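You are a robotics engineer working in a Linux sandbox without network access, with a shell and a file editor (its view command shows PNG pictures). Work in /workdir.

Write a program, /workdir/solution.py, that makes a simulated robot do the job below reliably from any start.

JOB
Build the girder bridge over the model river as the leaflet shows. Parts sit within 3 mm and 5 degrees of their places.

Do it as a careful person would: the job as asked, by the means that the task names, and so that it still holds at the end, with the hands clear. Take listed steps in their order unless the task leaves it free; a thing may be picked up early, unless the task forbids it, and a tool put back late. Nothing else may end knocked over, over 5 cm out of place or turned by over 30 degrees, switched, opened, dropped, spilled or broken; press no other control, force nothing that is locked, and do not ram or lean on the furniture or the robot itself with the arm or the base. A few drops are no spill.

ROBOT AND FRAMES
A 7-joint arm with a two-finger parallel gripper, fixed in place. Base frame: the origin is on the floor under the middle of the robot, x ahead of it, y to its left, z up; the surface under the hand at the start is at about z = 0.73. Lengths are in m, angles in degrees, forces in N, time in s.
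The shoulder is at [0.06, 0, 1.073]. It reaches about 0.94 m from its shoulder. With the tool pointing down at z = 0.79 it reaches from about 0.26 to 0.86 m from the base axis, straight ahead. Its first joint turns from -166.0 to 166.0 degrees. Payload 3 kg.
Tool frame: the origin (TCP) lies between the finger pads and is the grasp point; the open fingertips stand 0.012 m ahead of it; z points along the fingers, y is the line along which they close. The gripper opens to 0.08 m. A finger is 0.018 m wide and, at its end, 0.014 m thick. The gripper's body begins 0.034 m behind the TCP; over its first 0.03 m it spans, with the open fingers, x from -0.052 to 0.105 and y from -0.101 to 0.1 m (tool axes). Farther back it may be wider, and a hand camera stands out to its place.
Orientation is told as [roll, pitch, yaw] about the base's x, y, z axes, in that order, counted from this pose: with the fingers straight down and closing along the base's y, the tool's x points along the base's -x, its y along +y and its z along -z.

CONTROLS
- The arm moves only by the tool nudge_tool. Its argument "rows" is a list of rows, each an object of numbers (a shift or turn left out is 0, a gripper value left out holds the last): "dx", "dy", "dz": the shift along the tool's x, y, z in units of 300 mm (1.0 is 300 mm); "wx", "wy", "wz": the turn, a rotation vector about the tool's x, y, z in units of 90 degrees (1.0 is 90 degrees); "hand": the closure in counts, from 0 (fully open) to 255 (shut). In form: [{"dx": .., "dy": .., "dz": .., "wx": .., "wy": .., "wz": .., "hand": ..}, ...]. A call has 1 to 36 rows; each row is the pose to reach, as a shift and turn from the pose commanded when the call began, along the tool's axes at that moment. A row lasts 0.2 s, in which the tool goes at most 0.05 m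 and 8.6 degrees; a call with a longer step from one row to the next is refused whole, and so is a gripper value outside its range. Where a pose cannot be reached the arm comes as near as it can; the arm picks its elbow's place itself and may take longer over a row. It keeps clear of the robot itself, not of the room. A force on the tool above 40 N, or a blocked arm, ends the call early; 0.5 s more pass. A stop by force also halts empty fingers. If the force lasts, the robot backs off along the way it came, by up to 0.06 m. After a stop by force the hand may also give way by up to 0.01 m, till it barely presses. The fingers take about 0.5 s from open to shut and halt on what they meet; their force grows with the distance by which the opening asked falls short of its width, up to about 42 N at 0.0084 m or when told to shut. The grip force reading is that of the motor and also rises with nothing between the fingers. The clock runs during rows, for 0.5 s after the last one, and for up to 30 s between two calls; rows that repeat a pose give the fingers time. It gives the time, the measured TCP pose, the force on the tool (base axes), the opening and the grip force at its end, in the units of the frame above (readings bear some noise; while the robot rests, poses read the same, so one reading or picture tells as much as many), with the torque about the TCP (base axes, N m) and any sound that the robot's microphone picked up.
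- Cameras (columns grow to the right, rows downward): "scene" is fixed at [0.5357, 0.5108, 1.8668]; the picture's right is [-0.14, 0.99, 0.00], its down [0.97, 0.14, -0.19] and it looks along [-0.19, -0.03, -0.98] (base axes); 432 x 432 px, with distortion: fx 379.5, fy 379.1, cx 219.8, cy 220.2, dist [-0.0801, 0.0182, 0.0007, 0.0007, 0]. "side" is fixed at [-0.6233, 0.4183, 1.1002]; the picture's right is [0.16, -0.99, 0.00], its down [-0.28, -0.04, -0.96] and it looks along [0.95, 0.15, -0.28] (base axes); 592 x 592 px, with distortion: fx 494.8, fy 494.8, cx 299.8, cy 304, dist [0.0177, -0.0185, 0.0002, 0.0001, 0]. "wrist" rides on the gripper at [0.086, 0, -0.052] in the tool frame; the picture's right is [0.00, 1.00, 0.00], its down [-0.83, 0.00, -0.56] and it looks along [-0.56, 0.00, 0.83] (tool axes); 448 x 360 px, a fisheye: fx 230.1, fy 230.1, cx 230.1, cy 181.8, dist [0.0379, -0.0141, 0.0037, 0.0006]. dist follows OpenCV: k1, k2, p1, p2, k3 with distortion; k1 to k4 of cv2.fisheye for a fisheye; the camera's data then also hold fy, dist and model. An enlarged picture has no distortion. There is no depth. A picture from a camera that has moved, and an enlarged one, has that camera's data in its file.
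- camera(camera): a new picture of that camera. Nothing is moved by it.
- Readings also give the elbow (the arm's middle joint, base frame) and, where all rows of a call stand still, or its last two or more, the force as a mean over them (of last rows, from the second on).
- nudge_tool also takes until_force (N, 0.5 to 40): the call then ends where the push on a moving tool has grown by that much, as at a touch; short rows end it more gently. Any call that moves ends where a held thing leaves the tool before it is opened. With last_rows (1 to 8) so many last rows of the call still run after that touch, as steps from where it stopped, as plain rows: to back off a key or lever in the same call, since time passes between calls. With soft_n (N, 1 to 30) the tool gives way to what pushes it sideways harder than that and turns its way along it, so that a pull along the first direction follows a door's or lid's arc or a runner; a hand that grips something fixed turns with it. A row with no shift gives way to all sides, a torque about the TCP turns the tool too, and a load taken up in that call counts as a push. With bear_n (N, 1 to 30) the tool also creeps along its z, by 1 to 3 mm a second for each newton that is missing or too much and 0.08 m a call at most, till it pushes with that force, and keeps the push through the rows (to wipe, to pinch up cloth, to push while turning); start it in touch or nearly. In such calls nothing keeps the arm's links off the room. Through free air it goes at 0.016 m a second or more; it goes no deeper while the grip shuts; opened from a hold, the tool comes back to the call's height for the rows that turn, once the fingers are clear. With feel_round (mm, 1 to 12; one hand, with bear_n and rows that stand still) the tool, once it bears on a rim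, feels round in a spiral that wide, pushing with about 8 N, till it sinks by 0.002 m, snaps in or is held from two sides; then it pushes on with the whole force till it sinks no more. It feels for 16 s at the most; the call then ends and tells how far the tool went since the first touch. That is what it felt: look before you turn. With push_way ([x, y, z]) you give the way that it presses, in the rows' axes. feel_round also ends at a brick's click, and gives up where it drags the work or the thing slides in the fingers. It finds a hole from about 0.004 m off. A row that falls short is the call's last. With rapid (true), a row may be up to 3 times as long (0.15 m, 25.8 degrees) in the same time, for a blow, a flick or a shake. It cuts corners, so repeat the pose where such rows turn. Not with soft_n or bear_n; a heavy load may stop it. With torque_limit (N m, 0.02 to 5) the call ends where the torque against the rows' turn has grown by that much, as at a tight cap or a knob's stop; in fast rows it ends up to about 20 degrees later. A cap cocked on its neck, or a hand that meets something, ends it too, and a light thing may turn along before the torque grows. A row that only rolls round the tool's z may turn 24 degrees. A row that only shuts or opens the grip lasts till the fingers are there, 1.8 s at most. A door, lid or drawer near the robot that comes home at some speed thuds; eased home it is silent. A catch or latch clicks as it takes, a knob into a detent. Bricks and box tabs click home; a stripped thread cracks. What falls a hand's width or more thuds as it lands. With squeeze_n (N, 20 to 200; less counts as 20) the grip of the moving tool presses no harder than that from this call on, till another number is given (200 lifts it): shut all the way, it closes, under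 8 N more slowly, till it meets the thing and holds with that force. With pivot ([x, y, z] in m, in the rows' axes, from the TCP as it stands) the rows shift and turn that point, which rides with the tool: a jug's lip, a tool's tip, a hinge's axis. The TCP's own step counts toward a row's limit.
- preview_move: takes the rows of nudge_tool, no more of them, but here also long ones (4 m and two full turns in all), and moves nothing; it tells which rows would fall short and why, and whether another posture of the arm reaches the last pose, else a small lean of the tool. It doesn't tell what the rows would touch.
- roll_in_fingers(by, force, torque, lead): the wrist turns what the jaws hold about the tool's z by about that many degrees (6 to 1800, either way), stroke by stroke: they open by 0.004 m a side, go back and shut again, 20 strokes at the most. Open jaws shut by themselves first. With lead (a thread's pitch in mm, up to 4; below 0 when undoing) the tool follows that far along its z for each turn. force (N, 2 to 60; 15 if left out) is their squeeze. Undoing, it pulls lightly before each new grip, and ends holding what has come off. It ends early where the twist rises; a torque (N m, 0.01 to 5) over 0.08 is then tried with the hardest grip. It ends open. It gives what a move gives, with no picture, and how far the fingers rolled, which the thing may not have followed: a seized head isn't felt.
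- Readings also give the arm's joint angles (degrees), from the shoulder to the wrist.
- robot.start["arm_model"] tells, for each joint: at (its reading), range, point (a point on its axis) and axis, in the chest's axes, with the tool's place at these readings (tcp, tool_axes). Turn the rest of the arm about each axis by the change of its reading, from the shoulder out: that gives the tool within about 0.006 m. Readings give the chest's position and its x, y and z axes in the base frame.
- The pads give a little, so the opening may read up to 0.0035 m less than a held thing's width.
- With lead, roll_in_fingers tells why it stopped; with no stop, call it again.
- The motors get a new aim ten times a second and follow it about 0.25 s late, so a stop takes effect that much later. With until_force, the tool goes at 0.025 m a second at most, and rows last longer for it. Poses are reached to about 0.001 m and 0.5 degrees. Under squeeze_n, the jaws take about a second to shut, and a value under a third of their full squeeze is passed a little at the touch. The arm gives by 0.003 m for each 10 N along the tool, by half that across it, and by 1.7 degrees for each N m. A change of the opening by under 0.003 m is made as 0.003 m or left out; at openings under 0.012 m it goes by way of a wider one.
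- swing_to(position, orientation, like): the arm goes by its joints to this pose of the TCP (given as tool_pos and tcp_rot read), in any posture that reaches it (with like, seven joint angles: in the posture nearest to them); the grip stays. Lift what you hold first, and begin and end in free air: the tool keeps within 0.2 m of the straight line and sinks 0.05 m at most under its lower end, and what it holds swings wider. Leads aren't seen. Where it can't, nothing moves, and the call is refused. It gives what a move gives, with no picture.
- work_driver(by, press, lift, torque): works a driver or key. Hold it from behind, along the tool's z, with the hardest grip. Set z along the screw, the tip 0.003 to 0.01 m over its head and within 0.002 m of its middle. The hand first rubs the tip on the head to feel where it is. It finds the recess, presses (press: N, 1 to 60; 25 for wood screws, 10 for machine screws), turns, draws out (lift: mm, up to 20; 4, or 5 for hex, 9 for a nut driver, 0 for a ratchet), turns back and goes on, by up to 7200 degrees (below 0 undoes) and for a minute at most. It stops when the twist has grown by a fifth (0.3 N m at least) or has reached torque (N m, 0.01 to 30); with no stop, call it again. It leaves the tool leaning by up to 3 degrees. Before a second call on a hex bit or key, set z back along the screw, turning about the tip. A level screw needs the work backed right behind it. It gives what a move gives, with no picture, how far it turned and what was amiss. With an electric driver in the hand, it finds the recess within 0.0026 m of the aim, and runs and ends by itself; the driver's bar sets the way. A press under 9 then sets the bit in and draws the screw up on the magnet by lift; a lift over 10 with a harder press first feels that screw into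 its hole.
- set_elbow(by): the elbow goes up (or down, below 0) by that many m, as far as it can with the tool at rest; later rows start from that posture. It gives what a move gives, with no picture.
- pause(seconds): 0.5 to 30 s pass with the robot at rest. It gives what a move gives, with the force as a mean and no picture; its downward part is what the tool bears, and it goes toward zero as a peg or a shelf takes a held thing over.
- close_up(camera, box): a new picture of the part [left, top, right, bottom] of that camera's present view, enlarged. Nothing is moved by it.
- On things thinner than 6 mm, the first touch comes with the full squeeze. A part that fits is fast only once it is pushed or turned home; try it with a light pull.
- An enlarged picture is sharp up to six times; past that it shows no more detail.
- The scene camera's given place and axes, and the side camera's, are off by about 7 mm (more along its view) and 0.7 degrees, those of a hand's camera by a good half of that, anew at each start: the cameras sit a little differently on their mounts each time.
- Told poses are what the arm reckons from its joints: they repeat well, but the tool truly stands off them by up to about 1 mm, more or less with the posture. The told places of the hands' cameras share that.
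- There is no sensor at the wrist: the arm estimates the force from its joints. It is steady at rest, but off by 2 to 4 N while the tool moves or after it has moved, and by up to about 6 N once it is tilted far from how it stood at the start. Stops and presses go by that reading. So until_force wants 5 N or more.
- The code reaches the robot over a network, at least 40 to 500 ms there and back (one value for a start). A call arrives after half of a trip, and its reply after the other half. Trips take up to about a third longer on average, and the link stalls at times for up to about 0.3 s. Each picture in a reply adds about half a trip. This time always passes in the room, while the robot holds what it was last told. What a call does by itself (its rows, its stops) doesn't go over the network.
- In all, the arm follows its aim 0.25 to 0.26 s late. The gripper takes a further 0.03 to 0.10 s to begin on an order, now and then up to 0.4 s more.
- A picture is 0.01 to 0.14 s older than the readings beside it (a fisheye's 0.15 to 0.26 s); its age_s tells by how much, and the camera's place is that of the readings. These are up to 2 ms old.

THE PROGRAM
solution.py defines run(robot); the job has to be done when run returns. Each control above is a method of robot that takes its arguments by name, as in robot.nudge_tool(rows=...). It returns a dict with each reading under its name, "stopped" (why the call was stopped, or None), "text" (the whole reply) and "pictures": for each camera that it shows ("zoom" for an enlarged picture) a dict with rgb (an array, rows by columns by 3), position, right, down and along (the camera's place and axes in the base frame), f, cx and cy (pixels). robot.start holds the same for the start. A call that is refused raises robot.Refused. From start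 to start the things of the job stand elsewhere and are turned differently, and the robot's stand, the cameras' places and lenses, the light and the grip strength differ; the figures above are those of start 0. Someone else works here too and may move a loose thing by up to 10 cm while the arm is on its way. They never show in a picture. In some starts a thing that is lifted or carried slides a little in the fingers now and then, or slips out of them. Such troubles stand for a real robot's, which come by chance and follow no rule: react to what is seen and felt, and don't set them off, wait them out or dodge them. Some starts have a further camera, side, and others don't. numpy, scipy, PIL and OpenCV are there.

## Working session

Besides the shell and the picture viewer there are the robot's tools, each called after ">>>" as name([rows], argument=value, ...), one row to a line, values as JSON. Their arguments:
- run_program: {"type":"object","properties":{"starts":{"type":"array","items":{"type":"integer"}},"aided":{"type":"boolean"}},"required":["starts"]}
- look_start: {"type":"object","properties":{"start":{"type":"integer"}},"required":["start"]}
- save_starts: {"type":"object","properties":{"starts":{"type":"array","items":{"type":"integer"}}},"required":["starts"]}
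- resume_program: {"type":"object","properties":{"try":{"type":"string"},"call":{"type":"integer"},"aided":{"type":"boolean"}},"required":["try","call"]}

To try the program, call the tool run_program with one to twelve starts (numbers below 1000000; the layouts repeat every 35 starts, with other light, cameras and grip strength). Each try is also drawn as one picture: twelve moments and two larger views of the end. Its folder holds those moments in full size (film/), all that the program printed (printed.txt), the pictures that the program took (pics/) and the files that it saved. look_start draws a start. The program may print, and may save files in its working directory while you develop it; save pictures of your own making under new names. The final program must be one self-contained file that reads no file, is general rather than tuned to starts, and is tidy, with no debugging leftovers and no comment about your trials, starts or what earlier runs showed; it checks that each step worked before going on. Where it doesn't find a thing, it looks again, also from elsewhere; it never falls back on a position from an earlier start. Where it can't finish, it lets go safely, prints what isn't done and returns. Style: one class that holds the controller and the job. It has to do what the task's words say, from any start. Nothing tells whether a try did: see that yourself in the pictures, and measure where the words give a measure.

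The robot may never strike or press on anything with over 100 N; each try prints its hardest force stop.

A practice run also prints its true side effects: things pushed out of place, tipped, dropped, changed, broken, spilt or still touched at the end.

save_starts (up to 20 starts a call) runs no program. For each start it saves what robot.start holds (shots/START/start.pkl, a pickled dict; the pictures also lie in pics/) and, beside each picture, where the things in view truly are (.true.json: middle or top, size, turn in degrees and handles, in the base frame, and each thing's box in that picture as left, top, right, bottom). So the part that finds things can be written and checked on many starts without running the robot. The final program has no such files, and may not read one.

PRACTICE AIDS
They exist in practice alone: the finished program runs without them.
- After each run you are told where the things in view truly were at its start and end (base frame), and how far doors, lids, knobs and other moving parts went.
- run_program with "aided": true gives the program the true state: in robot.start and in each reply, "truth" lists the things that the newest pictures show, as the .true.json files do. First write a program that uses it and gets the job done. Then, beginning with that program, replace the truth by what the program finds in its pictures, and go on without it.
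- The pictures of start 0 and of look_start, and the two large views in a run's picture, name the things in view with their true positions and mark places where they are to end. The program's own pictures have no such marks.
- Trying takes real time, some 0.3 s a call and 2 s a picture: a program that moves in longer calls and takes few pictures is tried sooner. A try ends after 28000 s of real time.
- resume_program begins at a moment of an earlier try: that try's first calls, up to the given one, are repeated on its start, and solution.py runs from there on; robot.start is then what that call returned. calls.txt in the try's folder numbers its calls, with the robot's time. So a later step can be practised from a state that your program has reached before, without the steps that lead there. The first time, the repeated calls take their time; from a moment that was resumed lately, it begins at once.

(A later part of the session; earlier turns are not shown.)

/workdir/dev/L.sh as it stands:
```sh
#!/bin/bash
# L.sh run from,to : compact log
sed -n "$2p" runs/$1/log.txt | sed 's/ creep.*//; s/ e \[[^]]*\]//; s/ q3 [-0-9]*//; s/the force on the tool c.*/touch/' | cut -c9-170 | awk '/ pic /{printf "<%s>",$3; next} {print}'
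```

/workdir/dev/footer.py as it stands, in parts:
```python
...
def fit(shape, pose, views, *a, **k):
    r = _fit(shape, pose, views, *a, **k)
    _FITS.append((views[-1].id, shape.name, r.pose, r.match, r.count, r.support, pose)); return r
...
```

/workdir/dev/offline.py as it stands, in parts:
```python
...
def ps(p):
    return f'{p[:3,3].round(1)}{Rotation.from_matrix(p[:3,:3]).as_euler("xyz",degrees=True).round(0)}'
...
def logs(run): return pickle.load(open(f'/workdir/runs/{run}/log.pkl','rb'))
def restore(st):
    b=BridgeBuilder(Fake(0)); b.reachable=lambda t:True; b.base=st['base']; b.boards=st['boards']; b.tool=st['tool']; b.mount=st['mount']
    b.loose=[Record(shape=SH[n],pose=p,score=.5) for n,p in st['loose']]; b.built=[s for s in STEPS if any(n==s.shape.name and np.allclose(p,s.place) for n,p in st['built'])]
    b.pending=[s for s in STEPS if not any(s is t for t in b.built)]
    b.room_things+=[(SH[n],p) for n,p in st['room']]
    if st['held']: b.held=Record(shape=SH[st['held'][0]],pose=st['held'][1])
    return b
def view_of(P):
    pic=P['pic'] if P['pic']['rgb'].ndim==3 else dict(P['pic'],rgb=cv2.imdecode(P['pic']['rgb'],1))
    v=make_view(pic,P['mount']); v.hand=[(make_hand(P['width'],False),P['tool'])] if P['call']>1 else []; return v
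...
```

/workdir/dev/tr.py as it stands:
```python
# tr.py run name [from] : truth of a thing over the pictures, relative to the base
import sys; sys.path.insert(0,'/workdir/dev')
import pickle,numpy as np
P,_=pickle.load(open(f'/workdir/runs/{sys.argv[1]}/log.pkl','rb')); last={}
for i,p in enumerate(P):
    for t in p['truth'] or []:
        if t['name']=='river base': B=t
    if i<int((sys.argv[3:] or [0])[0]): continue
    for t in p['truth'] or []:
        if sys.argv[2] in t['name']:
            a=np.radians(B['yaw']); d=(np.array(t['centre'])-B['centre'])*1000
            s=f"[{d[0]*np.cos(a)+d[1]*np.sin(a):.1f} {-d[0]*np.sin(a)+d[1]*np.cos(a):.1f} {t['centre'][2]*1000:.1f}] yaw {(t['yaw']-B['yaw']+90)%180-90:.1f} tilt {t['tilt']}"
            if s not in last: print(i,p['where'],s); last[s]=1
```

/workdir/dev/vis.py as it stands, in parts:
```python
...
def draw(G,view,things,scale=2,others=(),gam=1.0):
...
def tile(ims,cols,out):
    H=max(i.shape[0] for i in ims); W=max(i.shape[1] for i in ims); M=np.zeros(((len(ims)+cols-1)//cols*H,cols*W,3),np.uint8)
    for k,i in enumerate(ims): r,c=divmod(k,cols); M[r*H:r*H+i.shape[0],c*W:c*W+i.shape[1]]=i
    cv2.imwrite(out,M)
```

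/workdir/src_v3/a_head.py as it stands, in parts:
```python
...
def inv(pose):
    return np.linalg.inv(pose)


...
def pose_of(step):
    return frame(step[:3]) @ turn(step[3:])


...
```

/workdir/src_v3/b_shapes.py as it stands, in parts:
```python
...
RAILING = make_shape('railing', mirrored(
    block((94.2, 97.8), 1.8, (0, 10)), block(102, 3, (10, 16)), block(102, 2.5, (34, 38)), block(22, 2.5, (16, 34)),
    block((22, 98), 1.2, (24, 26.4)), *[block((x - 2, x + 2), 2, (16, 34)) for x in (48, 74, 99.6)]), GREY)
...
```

```bash
cd /workdir && dev/L.sh 021_start136 325,420
```

```text
  #229 nudge 2 ['until'] t=330.1 [489.2 423.2 835.3] [-0.2, 0.1, 46.7] F [-1 0 2] w 11.6 q [29 2 116 -2 35 -1] 
  #230 nudge 2 [] t=331.2 [489.3 423.2 835.3] [0.1, 0.5, 46.7] F [-1 1 1] w 32.4 q [29 2 115 -1 36 -1] 
  #231 nudge 5 [] t=332.8 [488.9 422.6 890.3] [-0.2, 0.1, 46.7] F [0 1 0] w 32.4 q [23 2 116 -1 41 -1] 
<72>  #233 nudge 8 [] t=335.1 [459.9 450.4 910.6] [-28.2, -0.3, 47.1] F [0 0 -1] w 32.4 q [24 -8 112 -32 53 29] 
<73>  base [0 0.4 -0.5 0.1 0 -0.1] m=0.63
  sits_right cross beam True [0.2 -0.1 0.9 1.1 -0.4 -0.4] [489 422.7 822.4][1.3 -0.4 -132.9] m=0.74/0.43 n=454
== complete cross beam 9
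  plan 15.38 grasp [28 18 10][-90 0 145] open 34.0 berth
  #236 nudge 24 [] t=345.5 [174.2 694 840.7] [-24.1, 5.7, -156.3] F [1 -2 1] w 32.4 q [47 35 105 -42 16 -101] 
  #237 nudge 5 [] t=347.1 [133.1 725.9 831.2] [-27.7, 11.5, -137.5] F [1 1 1] w 32.4 q [56 41 99 -46 16 -119] 
  #238 set_e 0 ['by'] t=349.1 [132.6 726.3 831.2] [-28.1, 11.4, -137.5] F [1 -1 2] w 32.4 q [44 16 101 26 11 -170] 
<74>  #240 nudge 9 [] t=351.6 [93.4 745.8 820.4] [0.4, 35.6, -137.2] F [0 -1 -1] w 32.4 q [59 -42 95 10 17 -125] 
  #241 set_e 0 ['by'] t=353.2 [93.7 745.4 820.2] [0.5, 35.8, -137.2] F [0 -1 0] w 32.4 q [50 -22 93 -35 20 -95] 
<75>  locate cross beam True [-1.2 5 -1.6 -0.2 -0.1 -0.5] [145.2 778.7 738.5][90 1 -137.5] m=0.68/0.31 n=370
  plan 11.65 grasp [28 15.5 10][-90 0 145] open 34.0 berth
  #244 nudge 9 [] t=358.4 [46.9 768.1 832.3] [28.1, 46.9, -136.9] F [1 -2 0] w 32.4 q [68 -26 59 -32 67 -91] 
<76>  #246 nudge 9 [] t=360.8 [94.8 745.8 820] [-0.4, 34.8, -137.7] F [-1 -1 1] w 32.4 q [49 -20 93 -36 20 -96] 
<77>  locate cross beam True [-0.5 0.8 -0.1 1.1 -0.1 0] [145.6 779.2 738.4][91.1 0 -137.4] m=0.66/0.30 n=380
  #248 nudge 2 [] t=362.2 [100.2 750.2 790.1] [0.1, 35.0, -137.5] F [0 -1 1] w 32.4 q [54 -21 90 -34 19 -96] 
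  #249 nudge 5 ['until'] t=364.5 [118.4 766.7 754.1] [0.2, 35.0, -137.5] F [-2 -2 4] w 32.4 q [61 -20 83 -33 19 -97] 
  #250 nudge 2 ['squee'] t=365.7 [118 767.5 756.3] [0.0, 35.1, -137.5] F [-1 -1 6] w 7.8 q [61 -20 83 -33 19 -97] 
!! pick the fingers did not close on the cross beam []
== recover 9
  #251 nudge 2 [] t=367.3 [118.1 767.3 756.2] [0.2, 35.0, -137.5] F [0 -1 1] w 14.9 q [61 -20 83 -34 19 -97] 
  #252 nudge 8 [] t=369.4 [119 767.3 911.9] [0.0, 34.9, -137.4] F [-1 -1 0] w 14.9 q [42 -16 91 -32 28 -106] 
== rescan 9
  #254 nudge 24 [] t=375.3 [138.8 738.5 995.1] [0.0, -1.2, 83.8] F [-1 0 -1] w 79.8 q [41 -21 72 14 68 -7] 
<78>  #257 nudge 23 [] t=380.7 [99.3 735.9 990.6] [0.0, 20.8, -135.9] F [1 0 1] w 79.8 q [31 -6 92 -16 44 -124] 
<79>== complete cross beam 9
  plan 13.35 grasp [42 15.5 10][-90 0 145] open 34.0 berth
  #260 nudge 10 [] t=388.8 [45.3 760.4 839.7] [27.8, 35.3, -132.4] F [1 -1 0] w 34.1 q [61 -16 64 -33 65 -101] 
<80>  #262 nudge 8 [] t=391.0 [88.2 733.4 821.1] [-0.2, 35.2, -132.3] F [-1 -1 1] w 34.1 q [47 -20 98 -41 16 -95] 
<81>  locate cross beam True [-0.4 0.7 0.6 1.3 0 0.2] [144.3 781.7 737.8][91.2 0.1 -132.2] m=0.66/0.29 n=376
  #264 nudge 2 [] t=392.4 [92.3 738.3 789.4] [0.3, 34.9, -132.1] F [0 -1 0] w 34.1 q [52 -19 94 -42 15 -94] 
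  #265 nudge 5 ['until'] t=395.0 [108.7 757.4 754.1] [-0.2, 34.7, -132.1] F [0 -1 2] w 34.0 q [59 -17 86 -41 15 -96] stopped in row 5: touch
  #266 nudge 2 ['squee'] t=396.2 [107.9 757.1 754.2] [-0.3, 34.8, -132.2] F [1 0 4] w 19.1 q [58 -17 86 -41 15 -96] 
  #267 nudge 4 [] t=397.6 [108.4 756.5 776] [-0.2, 34.7, -132.2] F [0 -2 0] w 19.1 q [55 -17 88 -41 16 -97] 
== set_down 9
  #268 nudge 18 [] t=401.7 [222.6 557.8 863.6] [-0.3, -54.9, -130.1] F [0 2 3] w 19.1 q [59 17 63 5 111 -157] 
<82>  hold [-0.7 0 -0.9 -0.1 0 -0.3] m=0.70/0.24 n=287
  #270 nudge 2 ['until'] t=403.4 [222.3 557.6 849.8] [0.4, -55.2, -131.2] F [-1 2 3] w 19.1 q [60 17 62 5 110 -156] 
  #271 nudge 3 ['until'] t=405.1 [221.5 557.6 833.1] [0.4, -55.2, -131.2] F [-1 2 4] w 19.1 q [62 17 62 4 109 -156] stopped in row 3: touch
  #272 nudge 2 [] t=406.2 [221.6 557.6 833.1] [0.3, -55.2, -131.2] F [0 3 4] w 39.0 q [62 17 62 4 109 -156] 
  #273 nudge 5 [] t=407.7 [246 584.8 858.5] [0.4, -55.3, -131.3] F [0 2 2] w 39.0 q [78 18 27 3 128 -155] 
  #274 nudge 2 [] t=408.5 [246.1 584.7 859.6] [0.4, -55.3, -131.3] F [-1 2 1] w 39.0 q [80 18 23 3 129 -154] 
!! go the arm fell short of its aim []
== recover 9
  #275 nudge 2 [] t=409.6 [246.1 584.6 859.6] [0.4, -55.3, -131.3] F [-1 2 2] w 46.1 q [80 18 23 3 129 -154] 
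  #276 nudge 6 [] t=411.6 [245.1 582.6 962.2] [0.4, -55.2, -131.4] F [-1 3 1] w 46.1 q [70 25 28 1 134 -150] 
  #277 nudge 3 [] t=413.9 [209.6 469.1 985.1] [0.4, -55.2, -131.4] F [-2 2 2] w 46.1 q [34 31 92 5 109 -154] 
== rescan 9
  #279 nudge 24 [] t=420.3 [207.1 497.3 993.6] [1.2, 1.4, 80.6] F [1 0 0] w 80.0 q [1 20 129 1 52 -8] 
  #280 nudge 3 [] t=421.4 [206.5 497.9 995.8] [0.3, -1.1, 73.9] F [0 0 0] w 80.0 q [0 20 131 0 48 -1] 
<83>  #283 nudge 8 [] t=423.8 [235.6 596.7 991] [-0.3, 20.9, 73.3] F [0 0 0] w 80.0 q [31 17 85 -8 86 5] 
<84>  loose cross beam [218.7 537.4 790.7][67.4 89.8 -151.7] 0.64
== complete cross beam 9
  plan 2.85 grasp [0 0 16.4][180 30 180] open 26.0 direct
  #286 nudge 17 [] t=438.7 [137 551.8 841.5] [-27.4, 47.7, 141.4] F [2 -1 0] w 26.4 q [32 16 116 -68 70 -11] 
<85>  #288 nudge 9 [] t=441.2 [169.9 577.5 828.2] [0.1, 59.6, 141.1] F [0 0 0] w 26.4 q [52 14 82 -49 98 -28] 
<86>  locate cross beam True [0.5 -1.8 0.4 -1.3 0.3 0.1] [219.5 539.1 790.2][127.7 89.7 -90.1] m=0.64/0.30 n=429
  #290 nudge 2 [] t=442.5 [176.7 572.7 812.1] [1.0, 60.2, 142.9] F [-1 1 1] w 26.4 q [53 13 83 -50 97 -28] 
  #291 nudge 5 ['until'] t=444.9 [206.9 548.9 789.6] [1.0, 60.2, 142.9] F [0 0 0] w 26.4 q [52 12 89 -52 92 -27] 
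  #292 nudge 2 ['squee'] t=446.0 [206.9 549 789.7] [0.1, 60.5, 142.1] F [0 1 1] w 11.6 q [52 12 89 -52 92 -26] 
  #293 nudge 4 [] t=447.4 [206.7 548.8 812] [0.2, 60.5, 142.2] F [0 1 -2] w 11.6 q [50 12 91 -51 93 -27] 
  #294 nudge 22 [] t=452.4 [443.9 465.6 867.6] [-0.2, -29.7, -132.3] F [0 2 1] w 11.6 q [48 36 84 -22 86 -164] 
<87>  hold [-0.4 0 -4.8 -0.5 -3.9 -0.1] m=0.84/0.18 n=192
  base [1.1 0.8 0.4 -0.1 -0.3 -0.2] m=0.61
  #296 nudge 3 ['until'] t=454.8 [441 463.9 852] [-0.5, -25.8, -132.7] F [0 2 1] w 11.6 q [46 36 90 -22 78 -163] 
<88>  hold [0.5 0 -0.3 -0.4 0 0.2] m=0.90/0.20 n=192
  base [-0.7 -0.1 0 0 0 0] m=0.62
  #298 nudge 2 [] t=456.9 [441.2 463 848.7] [-1.3, -25.9, -132.3] F [-1 2 0] w 11.6 q [47 36 90 -22 78 -164] 
  #299 nudge 2 ['until'] t=458.2 [441.4 463.4 839.3] [-1.3, -25.9, -132.3] F [-1 1 2] w 11.6 q [48 36 90 -22 78 -164] stopped in row 2: touch
<89>  hold [0.1 0 1.5 -0.2 0.8 0.1] m=0.89/0.19 n=192
  base [-0.3 -0.6 0 -0.1 0 0.5] m=0.61
  #301 nudge 3 [] t=460.4 [441.4 462.8 854.4] [-1.3, -25.9, -132.3] F [0 0 -1] w 11.6 q [46 36 90 -22 79 -164] 
  #302 nudge 1 ['until'] t=461.1 [441.9 464.1 852.1] [-1.3, -26.0, -132.3] F [-1 1 1] w 11.6 q [47 36 90 -22 79 -164] 
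<90>  hold [-0.1 0 0 0 0 0] m=0.90/0.20 n=192
```

```bash
cd /workdir && dev/L.sh 021_start167 68,140
```

```text
  #50 nudge 2 ['until'] t=108.1 [217.6 427.2 784.6] [0.4, 0.1, 132.7] F [0 0 -1] w 32.0 q [22 18 143 -22 17 -47] stopped in row 2: touch
  #51 nudge 2 [] t=109.5 [217.7 427.2 784.6] [0.4, 0.1, 132.7] F [0 0 -1] w 51.9 q [22 18 143 -22 17 -47] 
  #52 nudge 5 [] t=111.4 [218 427.2 839.4] [0.4, 0.1, 132.7] F [0 -1 -1] w 51.9 q [12 26 145 -13 24 -54] 
<18>  #54 nudge 8 [] t=114.5 [247.4 454 859.3] [28.6, 0.2, 132.8] F [0 -2 -2] w 51.9 q [26 28 118 -2 65 -66] 
<19>  base [0.1 0.4 0 -0.1 0 0] m=0.55
  sits_right pier True [0.4 0.3 0.7 0.4 -0.5 0.2] [216.7 427.4 746.3][0.4 -0.4 132.9] m=0.59/0.24 n=331
== complete pier 1
  plan 9.61 grasp [14 10.7 27.5][-80 0 135] open 69.0 berth
  #57 nudge 20 [] t=122.0 [561 144.3 848.4] [-41.3, 44.8, 15.3] F [-1 -3 -2] w 69.0 q [42 -9 97 -27 91 6] 
<20>  #59 nudge 8 [] t=125.0 [578.1 95.5 875] [-13.4, 44.9, 15.6] F [1 -2 0] w 69.0 q [39 -8 93 -10 93 -4] 
<21>  locate pier True [-0.5 0.1 -1.1 0.4 -0.5 -1.3] [528.7 83.9 745.8][88 1.1 17.3] m=0.77/0.32 n=290
  #61 nudge 3 [] t=127.2 [578.3 79.8 787.9] [-12.8, 46.1, 15.2] F [1 -2 -1] w 69.0 q [48 -9 91 -8 86 -4] 
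  #62 nudge 5 ['until'] t=129.9 [550.1 62.6 757.5] [-12.8, 46.1, 15.1] F [1 -3 -1] w 69.0 q [47 -9 98 -8 80 -4] 
  #63 nudge 2 ['squee'] t=131.8 [550.4 62.8 757.8] [-12.6, 46.0, 15.3] F [1 -3 -1] w 50.3 q [47 -9 98 -8 80 -4] 
!! pick the fingers did not close on the pier []
== recover 1
  #64 nudge 2 [] t=133.0 [550.4 62.8 757.8] [-12.6, 46.0, 15.3] F [1 -3 -1] w 57.3 q [47 -9 98 -8 80 -4] 
  #65 nudge 9 [] t=135.7 [539.4 85.4 920.7] [-12.6, 45.8, 15.4] F [0 -2 0] w 57.3 q [29 -9 102 -10 94 -4] 
== rescan 1
  #67 nudge 11 [] t=139.3 [489.7 75.1 995.1] [0.4, -0.9, 10.0] F [-1 0 -1] w 80.0 q [-14 -11 146 -3 47 2] 
<22>  #70 nudge 10 [] t=143.3 [576.4 121.1 990.7] [-0.1, 21.2, 39.9] F [-1 -1 -1] w 80.0 q [13 -8 111 -7 75 -21] 
<23>  loose pier [529.4 79.4 746.1][87.8 -0.1 16.9] 0.7
== complete pier 1
  plan 10.93 grasp [14 10.8 27.5][-80 0 140] open 69.0 berth
  #73 nudge 10 [] t=160.8 [560.4 138.8 850.2] [-40.9, 39.8, 15.0] F [0 -3 -2] w 69.0 q [39 -12 101 -26 85 8] 
<24>  #75 nudge 8 [] t=163.8 [575 90.3 876.6] [-12.9, 39.7, 15.2] F [0 -3 -1] w 69.0 q [34 -11 99 -8 86 -3] 
<25>  locate pier True [0.1 -0.1 -0.6 0 -0.1 -1] [529.4 80 745.9][87.9 0.9 16.8] m=0.78/0.33 n=291
  #77 nudge 3 [] t=166.2 [577 74.9 790.8] [-12.5, 40.9, 15.0] F [1 -2 0] w 69.0 q [44 -10 97 -7 79 -4] 
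  #78 nudge 5 ['until'] t=168.8 [549.6 57.9 757.2] [-13.0, 40.8, 15.2] F [1 -3 -1] w 69.0 q [44 -10 104 -8 72 -3] 
  #79 nudge 2 ['squee'] t=170.3 [549.9 57.5 757.5] [-12.9, 40.8, 15.0] F [1 -4 0] w 51.1 q [44 -10 104 -8 72 -3] 
  #80 nudge 4 [] t=172.0 [548.7 60.9 779.2] [-12.8, 40.8, 15.0] F [1 -4 -3] w 51.1 q [41 -10 105 -8 74 -3] 
== set_down 1
  #81 nudge 24 [] t=177.7 [167.5 509.4 863.3] [20.5, -34.2, 156.4] F [1 -2 -4] w 50.3 q [32 40 119 15 58 -104] 
  #82 nudge 7 [] t=179.9 [76 585.8 821] [-0.3, -50.1, -170.7] F [1 -1 -3] w 50.3 q [52 45 105 13 57 -123] 
  #83 set_e 0 ['by'] t=181.7 [75.8 585.8 821.2] [-0.2, -50.1, -170.7] F [-1 -2 -3] w 50.3 q [42 16 103 38 66 -138] 
<26>  hold [0 0 0 0 0 0] m=0.30/0.01 n=151
  #85 nudge 2 ['until'] t=184.7 [76.5 585.2 809.2] [-0.2, -50.1, -170.7] F [0 -2 -3] w 50.3 q [43 16 102 38 65 -139] 
  #86 nudge 3 ['until'] t=186.5 [76.5 585.6 794.5] [-0.2, -50.1, -170.8] F [0 -2 -1] w 50.3 q [45 15 102 39 64 -140] stopped in row 3: touch
  #87 nudge 2 [] t=188.0 [76.5 585.8 794.6] [-0.2, -50.0, -170.4] F [0 -2 -1] w 70.6 q [45 15 101 39 64 -140] 
  #88 nudge 5 [] t=189.8 [117.7 592 829.7] [-0.1, -50.0, -170.9] F [1 -2 -1] w 70.6 q [43 14 98 36 70 -138] 
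== rescan 1
  #90 nudge 20 [] t=195.1 [69.7 515 995.1] [0.3, -1.4, 89.0] F [-1 0 -1] w 80.0 q [-1 3 132 0 48 0] 
<27>  #93 nudge 8 [] t=198.5 [71.5 617.8 991] [-0.3, 21.0, 88.8] F [1 -2 -1] w 80.0 q [30 1 86 -1 86 0] 
<28>  base [1.4 -0.9 0.2 0.1 -0.1 0] m=0.70
  sits_right pier True [0.6 0 1.5 -0.5 0.5 0.4] [218.5 428 747.2][-0.6 0.5 133.1] m=0.70/0.23 n=255
  sits_right pier None [0 0 0 0 0 0] [343.8 542.8 745.9][0 0 132.7] m=0.00/0.00 n=0
  loose pier [73.7 553.8 777.9][-52.1 -89.7 -19.8] 0.68
== complete pier 1
  plan 2.69 grasp [0 0 41][180 40 0] open 46.0 direct
  #96 nudge 10 [] t=231.3 [9 623.7 839.2] [-27.7, 37.6, 108.1] F [0 0 -3] w 46.0 q [51 -2 77 -29 88 -4] 
<29>  #98 nudge 9 [] t=234.3 [44.9 631.1 822.3] [-2.7, 48.4, 108.1] F [-1 -1 -2] w 46.0 q [78 -7 30 -8 119 -16] 
  #99 nudge 2 [] t=235.3 [45.4 630.2 822.4] [-2.8, 48.5, 108.0] F [-1 -1 -2] w 46.0 q [77 -6 32 -8 118 -16] 
!! go the arm fell short of its aim []
== recover 1
  #100 nudge 2 [] t=236.7 [45.5 630.3 822.3] [-2.8, 48.4, 107.5] F [0 -1 -2] w 53.0 q [77 -6 31 -8 119 -16] 
  #101 nudge 5 [] t=238.6 [42.3 629 915.9] [-2.7, 48.4, 107.6] F [-1 -1 -2] w 53.0 q [68 -13 36 -4 124 -19] 
  #102 nudge 3 [] t=240.5 [46.1 503 948.5] [-2.8, 48.4, 107.5] F [1 -1 -2] w 53.0 q [31 -14 95 -6 101 -14] 
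== rescan 1
  #104 nudge 12 [] t=244.4 [73.5 513.8 995.1] [-0.1, -0.9, 88.8] F [1 1 -2] w 80.0 q [-1 -16 132 0 48 0] 
<30>  #107 nudge 8 [] t=247.8 [75.8 614.5 990.6] [0.1, 20.8, 88.4] F [0 -1 -1] w 80.0 q [30 -17 87 8 85 -5] 
```

```bash
cd /workdir && dev/L.sh 021_start140 540,612 | cut -c1-150; python dev/tr.py 021_start140 railing | head -40
```

```text
  #383 nudge 4 ['until'] t=623.4 [456.2 268.3 866.4] [0.4, -53.4, 137.4] F [1 1 0] w 4.9 q [24 -1 123 47 74 -150] 
  #384 nudge 3 ['until'] t=624.8 [455.5 268.2 846.6] [0.8, -53.7, 137.1] F [0 1 0] w 4.9 q [27 -1 122 48 72 -151] 
  #385 nudge 2 [] t=626.0 [455.5 268.2 846.6] [0.9, -53.7, 137.0] F [0 1 0] w 25.0 q [27 -1 122 48 72 -151] 
  #386 nudge 5 [] t=627.7 [488.7 238.2 879] [0.9, -53.7, 137.0] F [-2 2 0] w 25.0 q [26 -3 118 44 79 -150] 
== complete railing 11
  plan 4.31 grasp [28 0 32.9][180 30 0] open 20.0 direct
  #388 nudge 20 [] t=632.7 [425.6 351.2 916.8] [27.9, 47.8, 136.8] F [0 1 -2] w 20.0 q [28 -3 107 -33 89 -53] 
<126>  #390 nudge 9 [] t=635.3 [404.7 316.2 892.4] [-0.2, 59.7, 136.4] F [1 -2 -2] w 20.0 q [17 -4 133 -62 70 -31] 
<127>  locate railing False [-2.8 -1.4 -1.3 -0.4 -0.4 0.2] [463.3 258.5 835.2][-156.2 -89.5 112.5] m=0.26/0.00 n=863
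!! approach the railing is not where it was [0.26, 0.24, 0.25, 0.25, 0.26, 0.23, 0.24, 0.26]
== recover 11
  #392 nudge 2 [] t=636.9 [404.7 316.2 892.4] [-0.2, 59.7, 136.4] F [1 -2 -2] w 27.0 q [17 -4 133 -62 70 -31] 
  #393 nudge 2 [] t=637.9 [405 315.8 921.8] [-0.1, 59.6, 136.4] F [0 -3 -2] w 27.0 q [13 -3 134 -61 72 -34] 
== rescan 11
  #395 nudge 21 [] t=643.1 [428.6 239.9 995.6] [-0.3, -0.9, 33.3] F [-2 0 -1] w 79.6 q [-14 -21 145 -7 47 5] 
<128>  #398 nudge 8 [] t=645.5 [514.4 292.6 990.1] [0.1, 20.8, 32.5] F [-1 0 -2] w 79.6 q [17 -22 107 6 78 -4] 
<129>  base [-1.9 0.1 -0.6 -0.1 0.1 -0.3] m=0.66
  sits_right track True [1.1 0.5 -0.3 0.7 0.1 0] [358 445 829.4][0.6 0.2 37.5] m=0.61/0.02 n=129
  sits_right railing False [-0.1 0.6 5.3 1.2 -0.8 -0.2] [384.4 408.6 836.1][1.1 -0.7 37.2] m=0.29/0.00 n=381
  loose railing [439.9 281.3 841][-10.3 89.7 -52.4] 0.43
  ?? UNKNOWN railing [0.331, 0.48, 0.85] -143.0 0
== complete railing 11
  plan 5.09 grasp [-28 0 32.9][180 30 180] open 20.0 direct
  #401 nudge 14 [] t=679.6 [533.1 251.2 919.3] [-28.0, 47.8, -42.1] F [-3 3 1] w 19.8 q [42 -26 86 32 109 36] 
<130>  #403 nudge 9 [] t=682.2 [498.7 227.7 896.9] [-0.4, 59.6, -42.7] F [0 1 0] w 19.8 q [30 -26 113 52 93 25] 
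<131>  locate railing True [0.2 0.4 -0.6 -0.2 0.8 0.3] [439.7 282 840.7][157.1 89.5 115.2] m=0.52/0.14 n=952
  #405 nudge 2 [] t=683.8 [493.5 232.8 889.9] [-0.2, 60.3, -42.0] F [-1 0 1] w 19.8 q [31 -25 113 53 93 24] 
  #406 nudge 5 ['until'] t=686.2 [463 258.9 868.5] [0.6, 60.6, -41.3] F [-1 0 -1] w 19.8 q [30 -24 118 56 89 22] 
  #407 nudge 2 ['squee'] t=687.4 [463.2 258.8 868.6] [0.6, 60.6, -41.3] F [-1 0 -1] w 4.9 q [30 -24 118 56 89 22] 
  #408 nudge 4 [] t=688.8 [463.3 259.2 890.6] [0.6, 60.6, -41.3] F [-1 0 -2] w 4.9 q [28 -25 119 55 90 24] 
  #409 nudge 24 [] t=694.3 [446 382.6 934.1] [29.5, -20.4, 120.6] F [-2 0 -1] w 4.9 q [25 -7 104 24 81 -100] 
  #410 nudge 14 [] t=697.7 [407.3 426.6 899.6] [0.4, -29.9, -142.6] F [0 2 0] w 4.9 q [30 6 101 3 79 -169] 
<132><133>  hold [-5.3 0 1.9 -1 2.9 -0.5] m=0.63/0.10 n=393
  base [1.2 -0.9 0.3 0.2 -0.1 0] m=0.51
  #413 nudge 3 ['until'] t=701.8 [412.2 429 876.7] [-1.2, -32.6, -142.7] F [-2 1 -1] w 4.9 q [34 6 97 4 81 -170] 
<134><135>  hold [4.9 -0.1 0.9 -0.3 1.8 -1.2] m=0.62/0.12 n=492
  base [0.2 -0.1 0.2 -0.1 -0.1 0] m=0.51
  #416 nudge 2 ['until'] t=705.8 [407.9 428.9 880.2] [-0.2, -34.5, -144.6] F [0 0 -3] w 4.9 q [35 6 96 4 83 -168] 
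<136><137>  hold [-1.1 0.1 0.5 1.2 -3.1 0.3] m=0.72/0.08 n=252
  base [-0.3 0.1 -0.5 0 0 0] m=0.52
  #419 nudge 2 ['until'] t=709.4 [408.7 429.4 880] [1.0, -31.8, -144.2] F [-1 1 1] w 4.9 q [33 6 98 3 80 -168] 
<138><139>  hold [-0.6 0 1.5 -0.2 0.7 0.2] m=0.73/0.08 n=256
  base [0 1.1 0.2 0 0 0] m=0.51
  #422 nudge 2 [] t=712.9 [410.2 429 877.8] [0.6, -32.1, -144.0] F [-2 1 2] w 4.9 q [34 6 98 3 80 -168] 
  #423 nudge 2 ['until'] t=713.9 [409.6 430.3 867.8] [0.6, -32.1, -144.0] F [0 0 0] w 4.9 q [35 6 98 3 79 -168] 
  #424 nudge 2 [] t=715.1 [409.6 430.3 867.9] [0.6, -32.1, -144.0] F [-1 0 1] w 25.0 q [35 6 98 3 79 -168] 
  #425 nudge 5 [] t=716.7 [432.6 447.9 913.8] [0.6, -32.1, -144.0] F [-2 1 -1] w 25.0 q [36 5 88 3 87 -168] 
<140>  #427 nudge 8 [] t=719.3 [465.4 422.6 932.3] [-27.8, -31.9, -143.9] F [-2 0 1] w 25.0 q [33 8 94 24 84 -179] 
<141>  base [0.5 0.2 -0.2 0 0 -0.4] m=0.46
  sits_right railing False [5.7 1.5 2.5 0.5 0.9 -0.5] [388.8 413.6 833.4][0.4 0.8 36.5] m=0.47/0.09 n=870
!! build_in the railing does not seem to sit right [0.57, 0.43, 0.45, 0.37, 0.44, 0.4, 0.57, 0.39]
== recover 12
  #429 nudge 2 [] t=724.4 [465.2 422.5 932.5] [-27.8, -31.9, -144.0] F [-2 0 0] w 32.0 q [33 8 94 24 84 -179] 
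  #430 nudge 1 [] t=725.2 [465.2 422.5 932.5] [-27.8, -31.9, -144.0] F [-2 0 0] w 32.0 q [33 8 94 24 84 -179] 
== rescan 12
  #432 nudge 24 [] t=731.1 [358.1 376.7 995.9] [-0.2, -1.0, 51.6] F [0 1 -2] w 80.0 q [-6 4 138 0 47 0] 
  #433 nudge 2 [] t=732.1 [361.9 376 993.6] [-0.1, -0.9, 51.8] F [-2 0 -1] w 80.0 q [-6 3 138 0 47 -1] 
0 g [6.8 439.4 758.0] yaw -77.0 tilt 0
0 g [103.9 -241.0 758.0] yaw -81.0 tilt 0
86 measure [1.9 -44.0 886.0] yaw 0.0 tilt 1
88 measure [2.9 -46.0 858.0] yaw 0.0 tilt 5
90 measure [6.5 -46.2 857.0] yaw -1.0 tilt 4
92 measure [12.3 -46.8 855.0] yaw 0.0 tilt 4
94 measure [7.1 -45.4 851.0] yaw 0.0 tilt 1
96 measure [6.3 -44.8 860.0] yaw 0.0 tilt 0
97 magnify [6.3 -44.8 859.0] yaw 0.0 tilt 0
98 measure [-0.7 -45.8 858.0] yaw 0.0 tilt 1
99 magnify [-0.1 -45.0 858.0] yaw 0.0 tilt 1
100 measure [-0.7 -45.8 860.0] yaw 1.0 tilt 2
102 measure [0.7 -45.6 850.0] yaw 0.0 tilt 0
108 measure [0.1 45.0 885.0] yaw 1.0 tilt 0
110 measure [0.9 44.4 862.0] yaw 0.0 tilt 0
112 measure [0.1 45.0 864.0] yaw 0.0 tilt 1
114 build_in [-0.5 44.2 850.0] yaw 0.0 tilt 0
114 build_in [-0.1 -45.0 850.0] yaw 0.0 tilt 0
124 set_down [-30.6 -183.5 875.0] yaw 35.0 tilt 90
125 magnify [-30.6 -183.5 875.0] yaw 37.0 tilt 90
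126 look_aside [-30.0 -197.7 840.0] yaw 10.0 tilt 90
132 measure [-2.3 -44.6 886.0] yaw 1.0 tilt 1
134 measure [2.7 -44.6 865.0] yaw 0.0 tilt 3
135 magnify [2.1 -45.4 865.0] yaw 0.0 tilt 3
136 measure [-2.7 -41.8 869.0] yaw -2.0 tilt 5
138 measure [-1.1 -43.0 868.0] yaw -1.0 tilt 3
140 build_in [0.1 45.0 850.0] yaw 0.0 tilt 0
140 build_in [0.3 -42.8 855.0] yaw -1.0 tilt 3
148 measure [1.5 -46.2 885.0] yaw 1.0 tilt 1
150 measure [0.7 -45.6 861.0] yaw 1.0 tilt 1
152 measure [1.5 -46.2 850.0] yaw 0.0 tilt 0
158 set_down [-81.6 -191.4 875.0] yaw -54.0 tilt 90
159 magnify [-81.6 -191.4 875.0] yaw -52.0 tilt 90
160 look_aside [-98.0 -105.2 808.0] yaw -80.0 tilt 34
166 measure [-0.7 45.6 876.0] yaw 1.0 tilt 1
168 measure [0.9 44.4 863.0] yaw 0.0 tilt 0
```

```bash
cd /workdir && dev/L.sh 021_start140 395,540 | cut -c1-150 | sed 's/ F \[.*\] w/ w/; s/ q \[[^]]*\]//'
```

```text
  #286 nudge 20 [] t=453.3 [644.1 316 844] [28.4, 0.3, 136.5] w 19.8 
<84>  #288 nudge 8 [] t=455.6 [616.3 288.1 823.1] [0.2, 0.1, 136.6] w 19.8 
<85>  locate railing True [0.7 -1 1.6 -0.2 0.3 -0.1] [585.8 314.6 739.9][-0.5 0.1 -43.4] m=0.68/0.20 n=944
  #290 nudge 2 [] t=457.3 [616.1 286.8 813.6] [-0.2, -0.2, 136.6] w 19.8 
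  #291 nudge 5 ['until'] t=459.7 [616.6 286.3 769.3] [0.3, 0.1, 136.7] w 19.8 
  #292 nudge 2 ['squee'] t=460.9 [615.8 286.8 769.5] [0.3, 0.1, 136.6] w 4.9 
  #293 nudge 4 [] t=462.3 [616 286.4 791.2] [0.3, 0.1, 136.6] w 4.9 
  #294 nudge 19 [] t=466.9 [352.6 385.8 897.7] [0.0, 0.1, 36.9] w 4.9 
<86><87>  hold [2.1 0 -3.1 -0.5 -4.5 -0.5] m=0.62/0.07 n=288
  base [-0.2 0.8 -0.1 0.1 0 -0.1] m=0.64
  #297 nudge 3 ['until'] t=471.1 [355.6 385.5 872.2] [-0.6, 4.6, 36.8] w 4.9 
<88><89>  hold [4.9 0 -0.1 0.5 -2.4 -0.2] m=0.63/0.07 n=274
  base [-0.1 -0.4 -0.2 -0.1 0.1 0] m=0.67
  #300 nudge 2 ['until'] t=474.4 [357.8 387.9 871.6] [0.0, 6.6, 36.3] w 4.9 
<90><91>  hold [3.4 0 -1.8 -0.2 -8.2 0.3] m=0.77/0.07 n=222
  base [1 0.1 0.4 0.1 0 0.3] m=0.61
  #303 nudge 5 ['until'] t=478.4 [362.2 390.5 869.4] [-0.1, 14.9, 36.7] w 4.9 
<92><93>  hold [-4.7 0 -2.4 0 -3.6 -0.1] m=0.86/0.08 n=207
  base [-0.9 0.4 -0.5 0 -0.1 0.3] m=0.34
  #306 nudge 2 [] t=481.4 [357.1 387.1 864.5] [0.0, 18.9, 37.3] w 4.9 
  #307 nudge 2 ['until'] t=482.4 [356.7 387.2 862.8] [0.0, 19.3, 37.4] w 4.9 stopped in row 2: touch
<94><95>  hold [-5.8 0 0.4 0.2 -3.9 0] m=0.92/0.06 n=133
  base [2.9 0.4 0 0 0.1 0] m=0.57
  #310 nudge 3 [] t=485.3 [357.4 386.7 875.3] [-0.4, 19.5, 37.2] w 4.9 
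  #311 nudge 2 ['until'] t=486.3 [355.2 386.4 871.5] [0.3, 22.4, 37.3] w 4.9 
<96><97>  hold [-2.2 0 1.5 0.1 -0.4 0] m=0.96/0.08 n=182
  base [-3.7 0.1 -0.1 0 0 0.2] m=0.58
  #314 nudge 1 ['until'] t=488.9 [350.1 382.3 869.7] [0.3, 23.5, 37.3] w 4.9 
<98><99>  hold [-0.9 0 1.2 0.2 -1.7 -0.2] m=0.93/0.07 n=164
  base [-0.1 0 -0.1 0 0 0] m=0.65
  #317 nudge 1 ['until'] t=491.4 [350.3 382.7 873.4] [0.0, 24.9, 37.1] w 4.9 
<100><101>  hold [0.2 0 -0.5 0.3 0.3 -0.1] m=0.96/0.06 n=130
  base [-0.3 0.1 -0.3 0 0 -0.2] m=0.65
  #320 nudge 2 [] t=494.1 [350.5 382.3 870.5] [0.6, 24.4, 36.9] w 4.9 
  #321 nudge 2 ['until'] t=495.4 [350.7 382.8 861.9] [0.6, 24.1, 36.9] w 4.9 stopped in row 2: touch
<102><103>  hold [-0.3 0 0.5 -0.2 0.6 0.2] m=0.94/0.07 n=153
  base [0.2 0.2 0.1 0 0 0.1] m=0.65
  #324 nudge 2 [] t=498.3 [350 382.9 862.1] [1.0, 24.4, 37.0] w 25.0 
  #325 nudge 5 [] t=499.8 [369.7 395.8 912.3] [0.2, 24.4, 36.7] w 25.0 
<104>  #327 nudge 8 [] t=502.2 [351.5 432.3 930.5] [-27.2, 23.9, 37.1] w 25.0 
<105>  base [-0.1 -1 0.2 -0.1 0 -0.1] m=0.63
  sits_right railing True [0.2 0.2 0.7 0.1 0.1 -0.2] [385.3 409.6 831.2][0.1 0 37.4] m=0.63/0.17 n=827
== complete railing 12
  plan 2.21 grasp [28 0 31.4][180 10 0] open 20.0 direct
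  #330 nudge 20 [] t=511.0 [107.3 744.9 843.5] [-27.8, -9.7, 140.7] w 20.0 
<106>  #332 nudge 8 [] t=513.3 [129.3 778.2 824.8] [0.0, -10.3, 140.8] w 20.0 
<107>  locate railing True [1.2 -1.5 1.2 0.1 -0.3 -0.2] [99.9 799 739.6][-0.1 -0.3 -39.4] m=0.65/0.21 n=1042
  #334 nudge 2 [] t=514.9 [126.4 777.9 814.8] [0.4, -10.1, 140.3] w 20.0 
  #335 nudge 5 ['until'] t=517.3 [121.7 782.5 770.8] [0.2, -9.6, 140.3] w 20.0 
  #336 nudge 2 ['squee'] t=518.5 [121.6 782.4 770.6] [0.2, -9.6, 140.3] w 4.9 
  #337 nudge 4 [] t=519.9 [121.9 782.3 792.4] [0.2, -9.6, 140.3] w 4.9 
  #338 nudge 20 [] t=524.5 [308.6 464.1 897.4] [0.1, -9.8, 37.7] w 4.9 
<108><109>  hold [-0.3 0 -0.8 0.1 -0.2 -0.5] m=0.56/0.05 n=272
  base [1.6 -0.4 0.8 0 0 -0.2] m=0.61
  #341 nudge 3 ['until'] t=528.9 [309.8 464 874.9] [0.0, -9.7, 37.3] w 4.9 
<110><111>  hold [-0.1 0 0.6 0.1 0.1 0] m=0.57/0.05 n=268
  base [-0.5 0.2 0.4 0 -0.1 0.1] m=0.59
  #344 nudge 1 ['until'] t=532.6 [308.8 464.1 876.3] [0.4, -9.3, 36.7] w 4.9 
<112><113>  hold [0 0 -0.7 0 -0.3 0] m=0.58/0.06 n=269
  base [0.1 0.2 0 0 0 0] m=0.60
  #347 nudge 2 [] t=536.4 [309.5 463.3 873.9] [0.4, -9.3, 36.7] w 4.9 
  #348 nudge 2 ['until'] t=537.4 [308.5 463.3 862.6] [0.0, -9.7, 37.3] w 4.9 
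  #349 nudge 2 [] t=538.6 [308.5 463.3 861.4] [0.0, -9.7, 37.3] w 25.0 
  #350 nudge 6 [] t=540.4 [301 457.8 917.4] [0.0, -9.6, 37.3] w 25.0 
<114>  #352 nudge 8 [] t=543.0 [274.9 487.1 936.8] [-27.9, -10.0, 37.5] w 25.0 
<115>  base [-0.3 -0.2 -0.5 0 0.1 0.1] m=0.59
  sits_right railing True [-0.7 0.3 0.6 -0.1 0.1 0.2] [330.5 480.9 831.7][-0.2 0.1 37.8] m=0.60/0.14 n=972
  #355 nudge 9 [] t=551.0 [336.6 411.7 995.4] [0.0, -0.9, 55.9] w 79.6 
<116>  #358 nudge 8 [] t=553.4 [392.9 496.5 989.2] [0.3, 21.3, 56.4] w 79.6 
<117>  base [-0.3 -0.3 -0.4 0.1 0 0] m=0.63
  sits_right track True [0.1 -0.1 -0.2 0.4 -0.3 0] [358.8 444.8 829.7][0.4 -0.4 37.6] m=0.77/0.39 n=1439
  sits_right railing False [-0.5 0.2 2.8 -0.6 0.8 -0.3] [385.6 409.1 833.7][-0.7 0.7 37.4] m=0.63/0.20 n=993
  sits_right railing True [-0.2 -0.1 0.9 -0.1 0.1 0.3] [331 480.3 831.7][-0.1 0.1 37.9] m=0.65/0.24 n=1132
  sits_right railing False [-0.5 0.2 2.8 -0.6 0.8 -0.3] [385.6 409.1 833.7][-0.7 0.7 37.4] m=0.63/0.20 n=993
== complete railing 12
== search 12
== rescan 12
  #361 nudge 8 [] t=563.0 [311.2 444.3 994.4] [0.1, -1.2, 60.6] w 79.6 
<118>  #364 nudge 8 [] t=565.8 [361.4 533.7 990] [0.0, 21.3, 60.6] w 79.6 
<119>  base [0.1 -0.2 0.4 0 0 0.1] m=0.59
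  sits_right track True [0 0.1 0.5 0.2 -0.1 -0.2] [358.8 444.8 830.8][0.2 -0.1 37.5] m=0.70/0.33 n=1441
  sits_right railing False [-1.1 -0.3 2.9 -0.3 0.6 0.2] [330.7 479.5 834.2][-0.3 0.6 37.9] m=0.74/0.28 n=1041
  sits_right railing False [-0.6 0.9 2.8 -0.7 0.7 -0.5] [385.4 409.5 834.2][-0.7 0.6 37.2] m=0.54/0.16 n=1121
  loose railing [330 479.2 882.1][-179.6 -0.1 37.9] 0.56
  loose railing [384.4 409.7 882.5][179.7 -0.2 37.5] 0.36
  ?? UNKNOWN railing [0.331, 0.48, 0.85] -143.0 0
  ?? UNKNOWN railing [0.385, 0.409, 0.85] -143.0 0
== complete railing 11
  plan 8.68 grasp [0 0 15.1][0 30 180] open 20.0 berth
  #367 nudge 10 [] t=599.2 [438.4 401.1 932.1] [27.8, 29.4, 37.4] w 19.8 
<120>  #369 nudge 8 [] t=601.6 [406.3 426.2 914.3] [-0.3, 30.0, 37.2] w 19.8 
<121>  locate railing True [0.8 0.5 4.8 -0.9 0 0] [385.4 409.8 877.8][178.8 -0.2 37.5] m=0.62/0.13 n=767
  plan 8.68 grasp [0 0 15.1][0 30 180] open 20.0 berth
  #372 nudge 8 [] t=606.7 [439.4 401.2 929.1] [26.6, 29.7, 36.6] w 19.8 
<122>  #374 nudge 8 [] t=609.1 [407.3 427 909.7] [-1.4, 29.8, 36.9] w 19.8 
<123>  locate railing True [-0.1 -0.1 -0.9 -0.2 -0.2 0] [385.2 409.8 878.7][178.5 -0.1 37.5] m=0.60/0.11 n=673
  #376 nudge 2 [] t=610.8 [402.1 423 901.8] [-1.3, 29.8, 36.9] w 19.8 
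  #377 nudge 5 ['until'] t=613.1 [386.6 409.6 862.7] [-1.7, 30.1, 36.2] w 19.8 
  #378 nudge 2 ['squee'] t=614.3 [386.4 409.6 862.7] [-1.7, 30.1, 36.2] w 4.9 
  #379 nudge 4 [] t=615.7 [386.2 409.4 885.3] [-1.7, 30.2, 36.2] w 4.9 
== set_down 11
  #380 nudge 23 [] t=620.9 [453.2 271.8 876.3] [0.4, -59.7, 136.6] w 4.9 
<124><125>  hold [3.5 0 8.4 1 -6.1 0.1] m=0.48/0.03 n=230
  #383 nudge 4 ['until'] t=623.4 [456.2 268.3 866.4] [0.4, -53.4, 137.4] w 4.9 
```

```bash
cd /workdir && cat tmp/h6.py; cat dev/vis.py | head -60
```

```text
import sys; sys.path.insert(0,'/workdir/dev')
from offline import *
SL=[(0,0,0),(0,4.5,0),(0,0,6),(0,0,-6),(3,2,0),(-4,3,-3)]
for run in sys.argv[1:]:
    P,_=logs(run); seen=set()
    for i,p in enumerate(P):
        st=p.get('state')
        if not st or not st['held']: continue
        key=(st['held'][0],len(st['built']))
        if key in seen or len(st['built']) in (1,3,7,8): continue
        seen.add(key); sh=SH[key[0]]; v=view_of(p); tool=st['tool']; hold=st['held'][1]; out=[]; t0=time.time()
        for x,z,pt in SL:
            r=fit_held(sh,inv(shift(x,0,z)@turn(Y,pt))@hold,tool,[v]); e=step_of(inv(tool@hold)@r.pose)
            out.append(f'{e[0]:4.1f}{e[2]:5.1f}{e[4]:5.1f} {r.match:.2f}|')
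        print(run[-3:],i,key[0][:4],*out,f'{(time.time()-t0)/6:.1f}s',flush=True)
import sys,pickle,cv2,numpy as np,time,glob
def load(*parts):
    g={}
    exec(compile(''.join(open(f).read() for f in sorted(glob.glob('/workdir/src/*.py')) if not parts or f.split('/')[-1][0] in parts),'bridge','exec'),g)
    mv=g['make_view']
    def make_view(pic,*a): v=mv(pic,*a); v.rgb=pic['rgb']; return v
    g['make_view']=make_view; np.set_printoptions(suppress=True,linewidth=200,precision=2); return g
def draw(G,view,things,scale=2,others=(),gam=1.0):
    im=cv2.resize((255*(view.rgb/255.)**gam).astype(np.uint8)[:,:,::-1],None,fx=scale,fy=scale,interpolation=cv2.INTER_CUBIC)
    for t in things:
        shape,pose=t[:2]; col=t[3] if len(t)>3 else (0,255,0)
        idx=G['visible_edges'](view,shape,pose,others)
        uv=(G['project'](view,G['apply'](pose,shape.points[idx]))[0]+.5)*scale-.5
        for u in uv: cv2.circle(im,(int(round(u[0]*8)),int(round(u[1]*8))),6,col,-1,cv2.LINE_AA,3)
        if len(t)>2 and len(uv): cv2.putText(im,t[2],tuple(int(v) for v in uv.mean(0)),0,.45,(255,0,255),1,cv2.LINE_AA)
    return im
def tile(ims,cols,out):
    H=max(i.shape[0] for i in ims); W=max(i.shape[1] for i in ims); M=np.zeros(((len(ims)+cols-1)//cols*H,cols*W,3),np.uint8)
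    for k,i in enumerate(ims): r,c=divmod(k,cols); M[r*H:r*H+i.shape[0],c*W:c*W+i.shape[1]]=i
    cv2.imwrite(out,M)
```

```bash
cd /workdir && python - <<'E'
import sys; sys.path.insert(0,'/workdir/dev')
from offline import *
P,_=logs('021_start140')
b=restore(P[87]['state']); vs=[view_of(P[86]),view_of(P[87])]
tool=P[86]['tool']
est=tool@b.held.pose
d=pose_of(np.array([2.1,0,-3.1,-0.5,-4.5,-0.5]))
prior=tool@inv(d)@b.held.pose
ims=[]
for pose in (est,prior):
    for v in vs:
        r=fit(RAILING,pose,vs,(1.5,.5,1.5,.4,1,.4),1.2,tool)
        ims.append(draw(G,v,[(RAILING,pose)],1.5,others=[(RAILING,pose)]))
    print(ps(pose),r.match,r.count,ps(r.pose))
ims+= [draw(G,v,[],1.5) for v in vs]
tile([ims[k] for k in (0,2,4,1,3,5)],3,'/workdir/tmp/a.png')
E
```

```text
[385.4 411.9 874.3][  -0.    5. -143.] 0.6345632202055516 193 [384.9 411.6 875.6][  -0.    4. -143.]
[385.6 411.3 867.8][   0.    0. -143.] 0.6070655276486959 178 [382.1 409.4 864.6][  -0.   -4. -143.]
```

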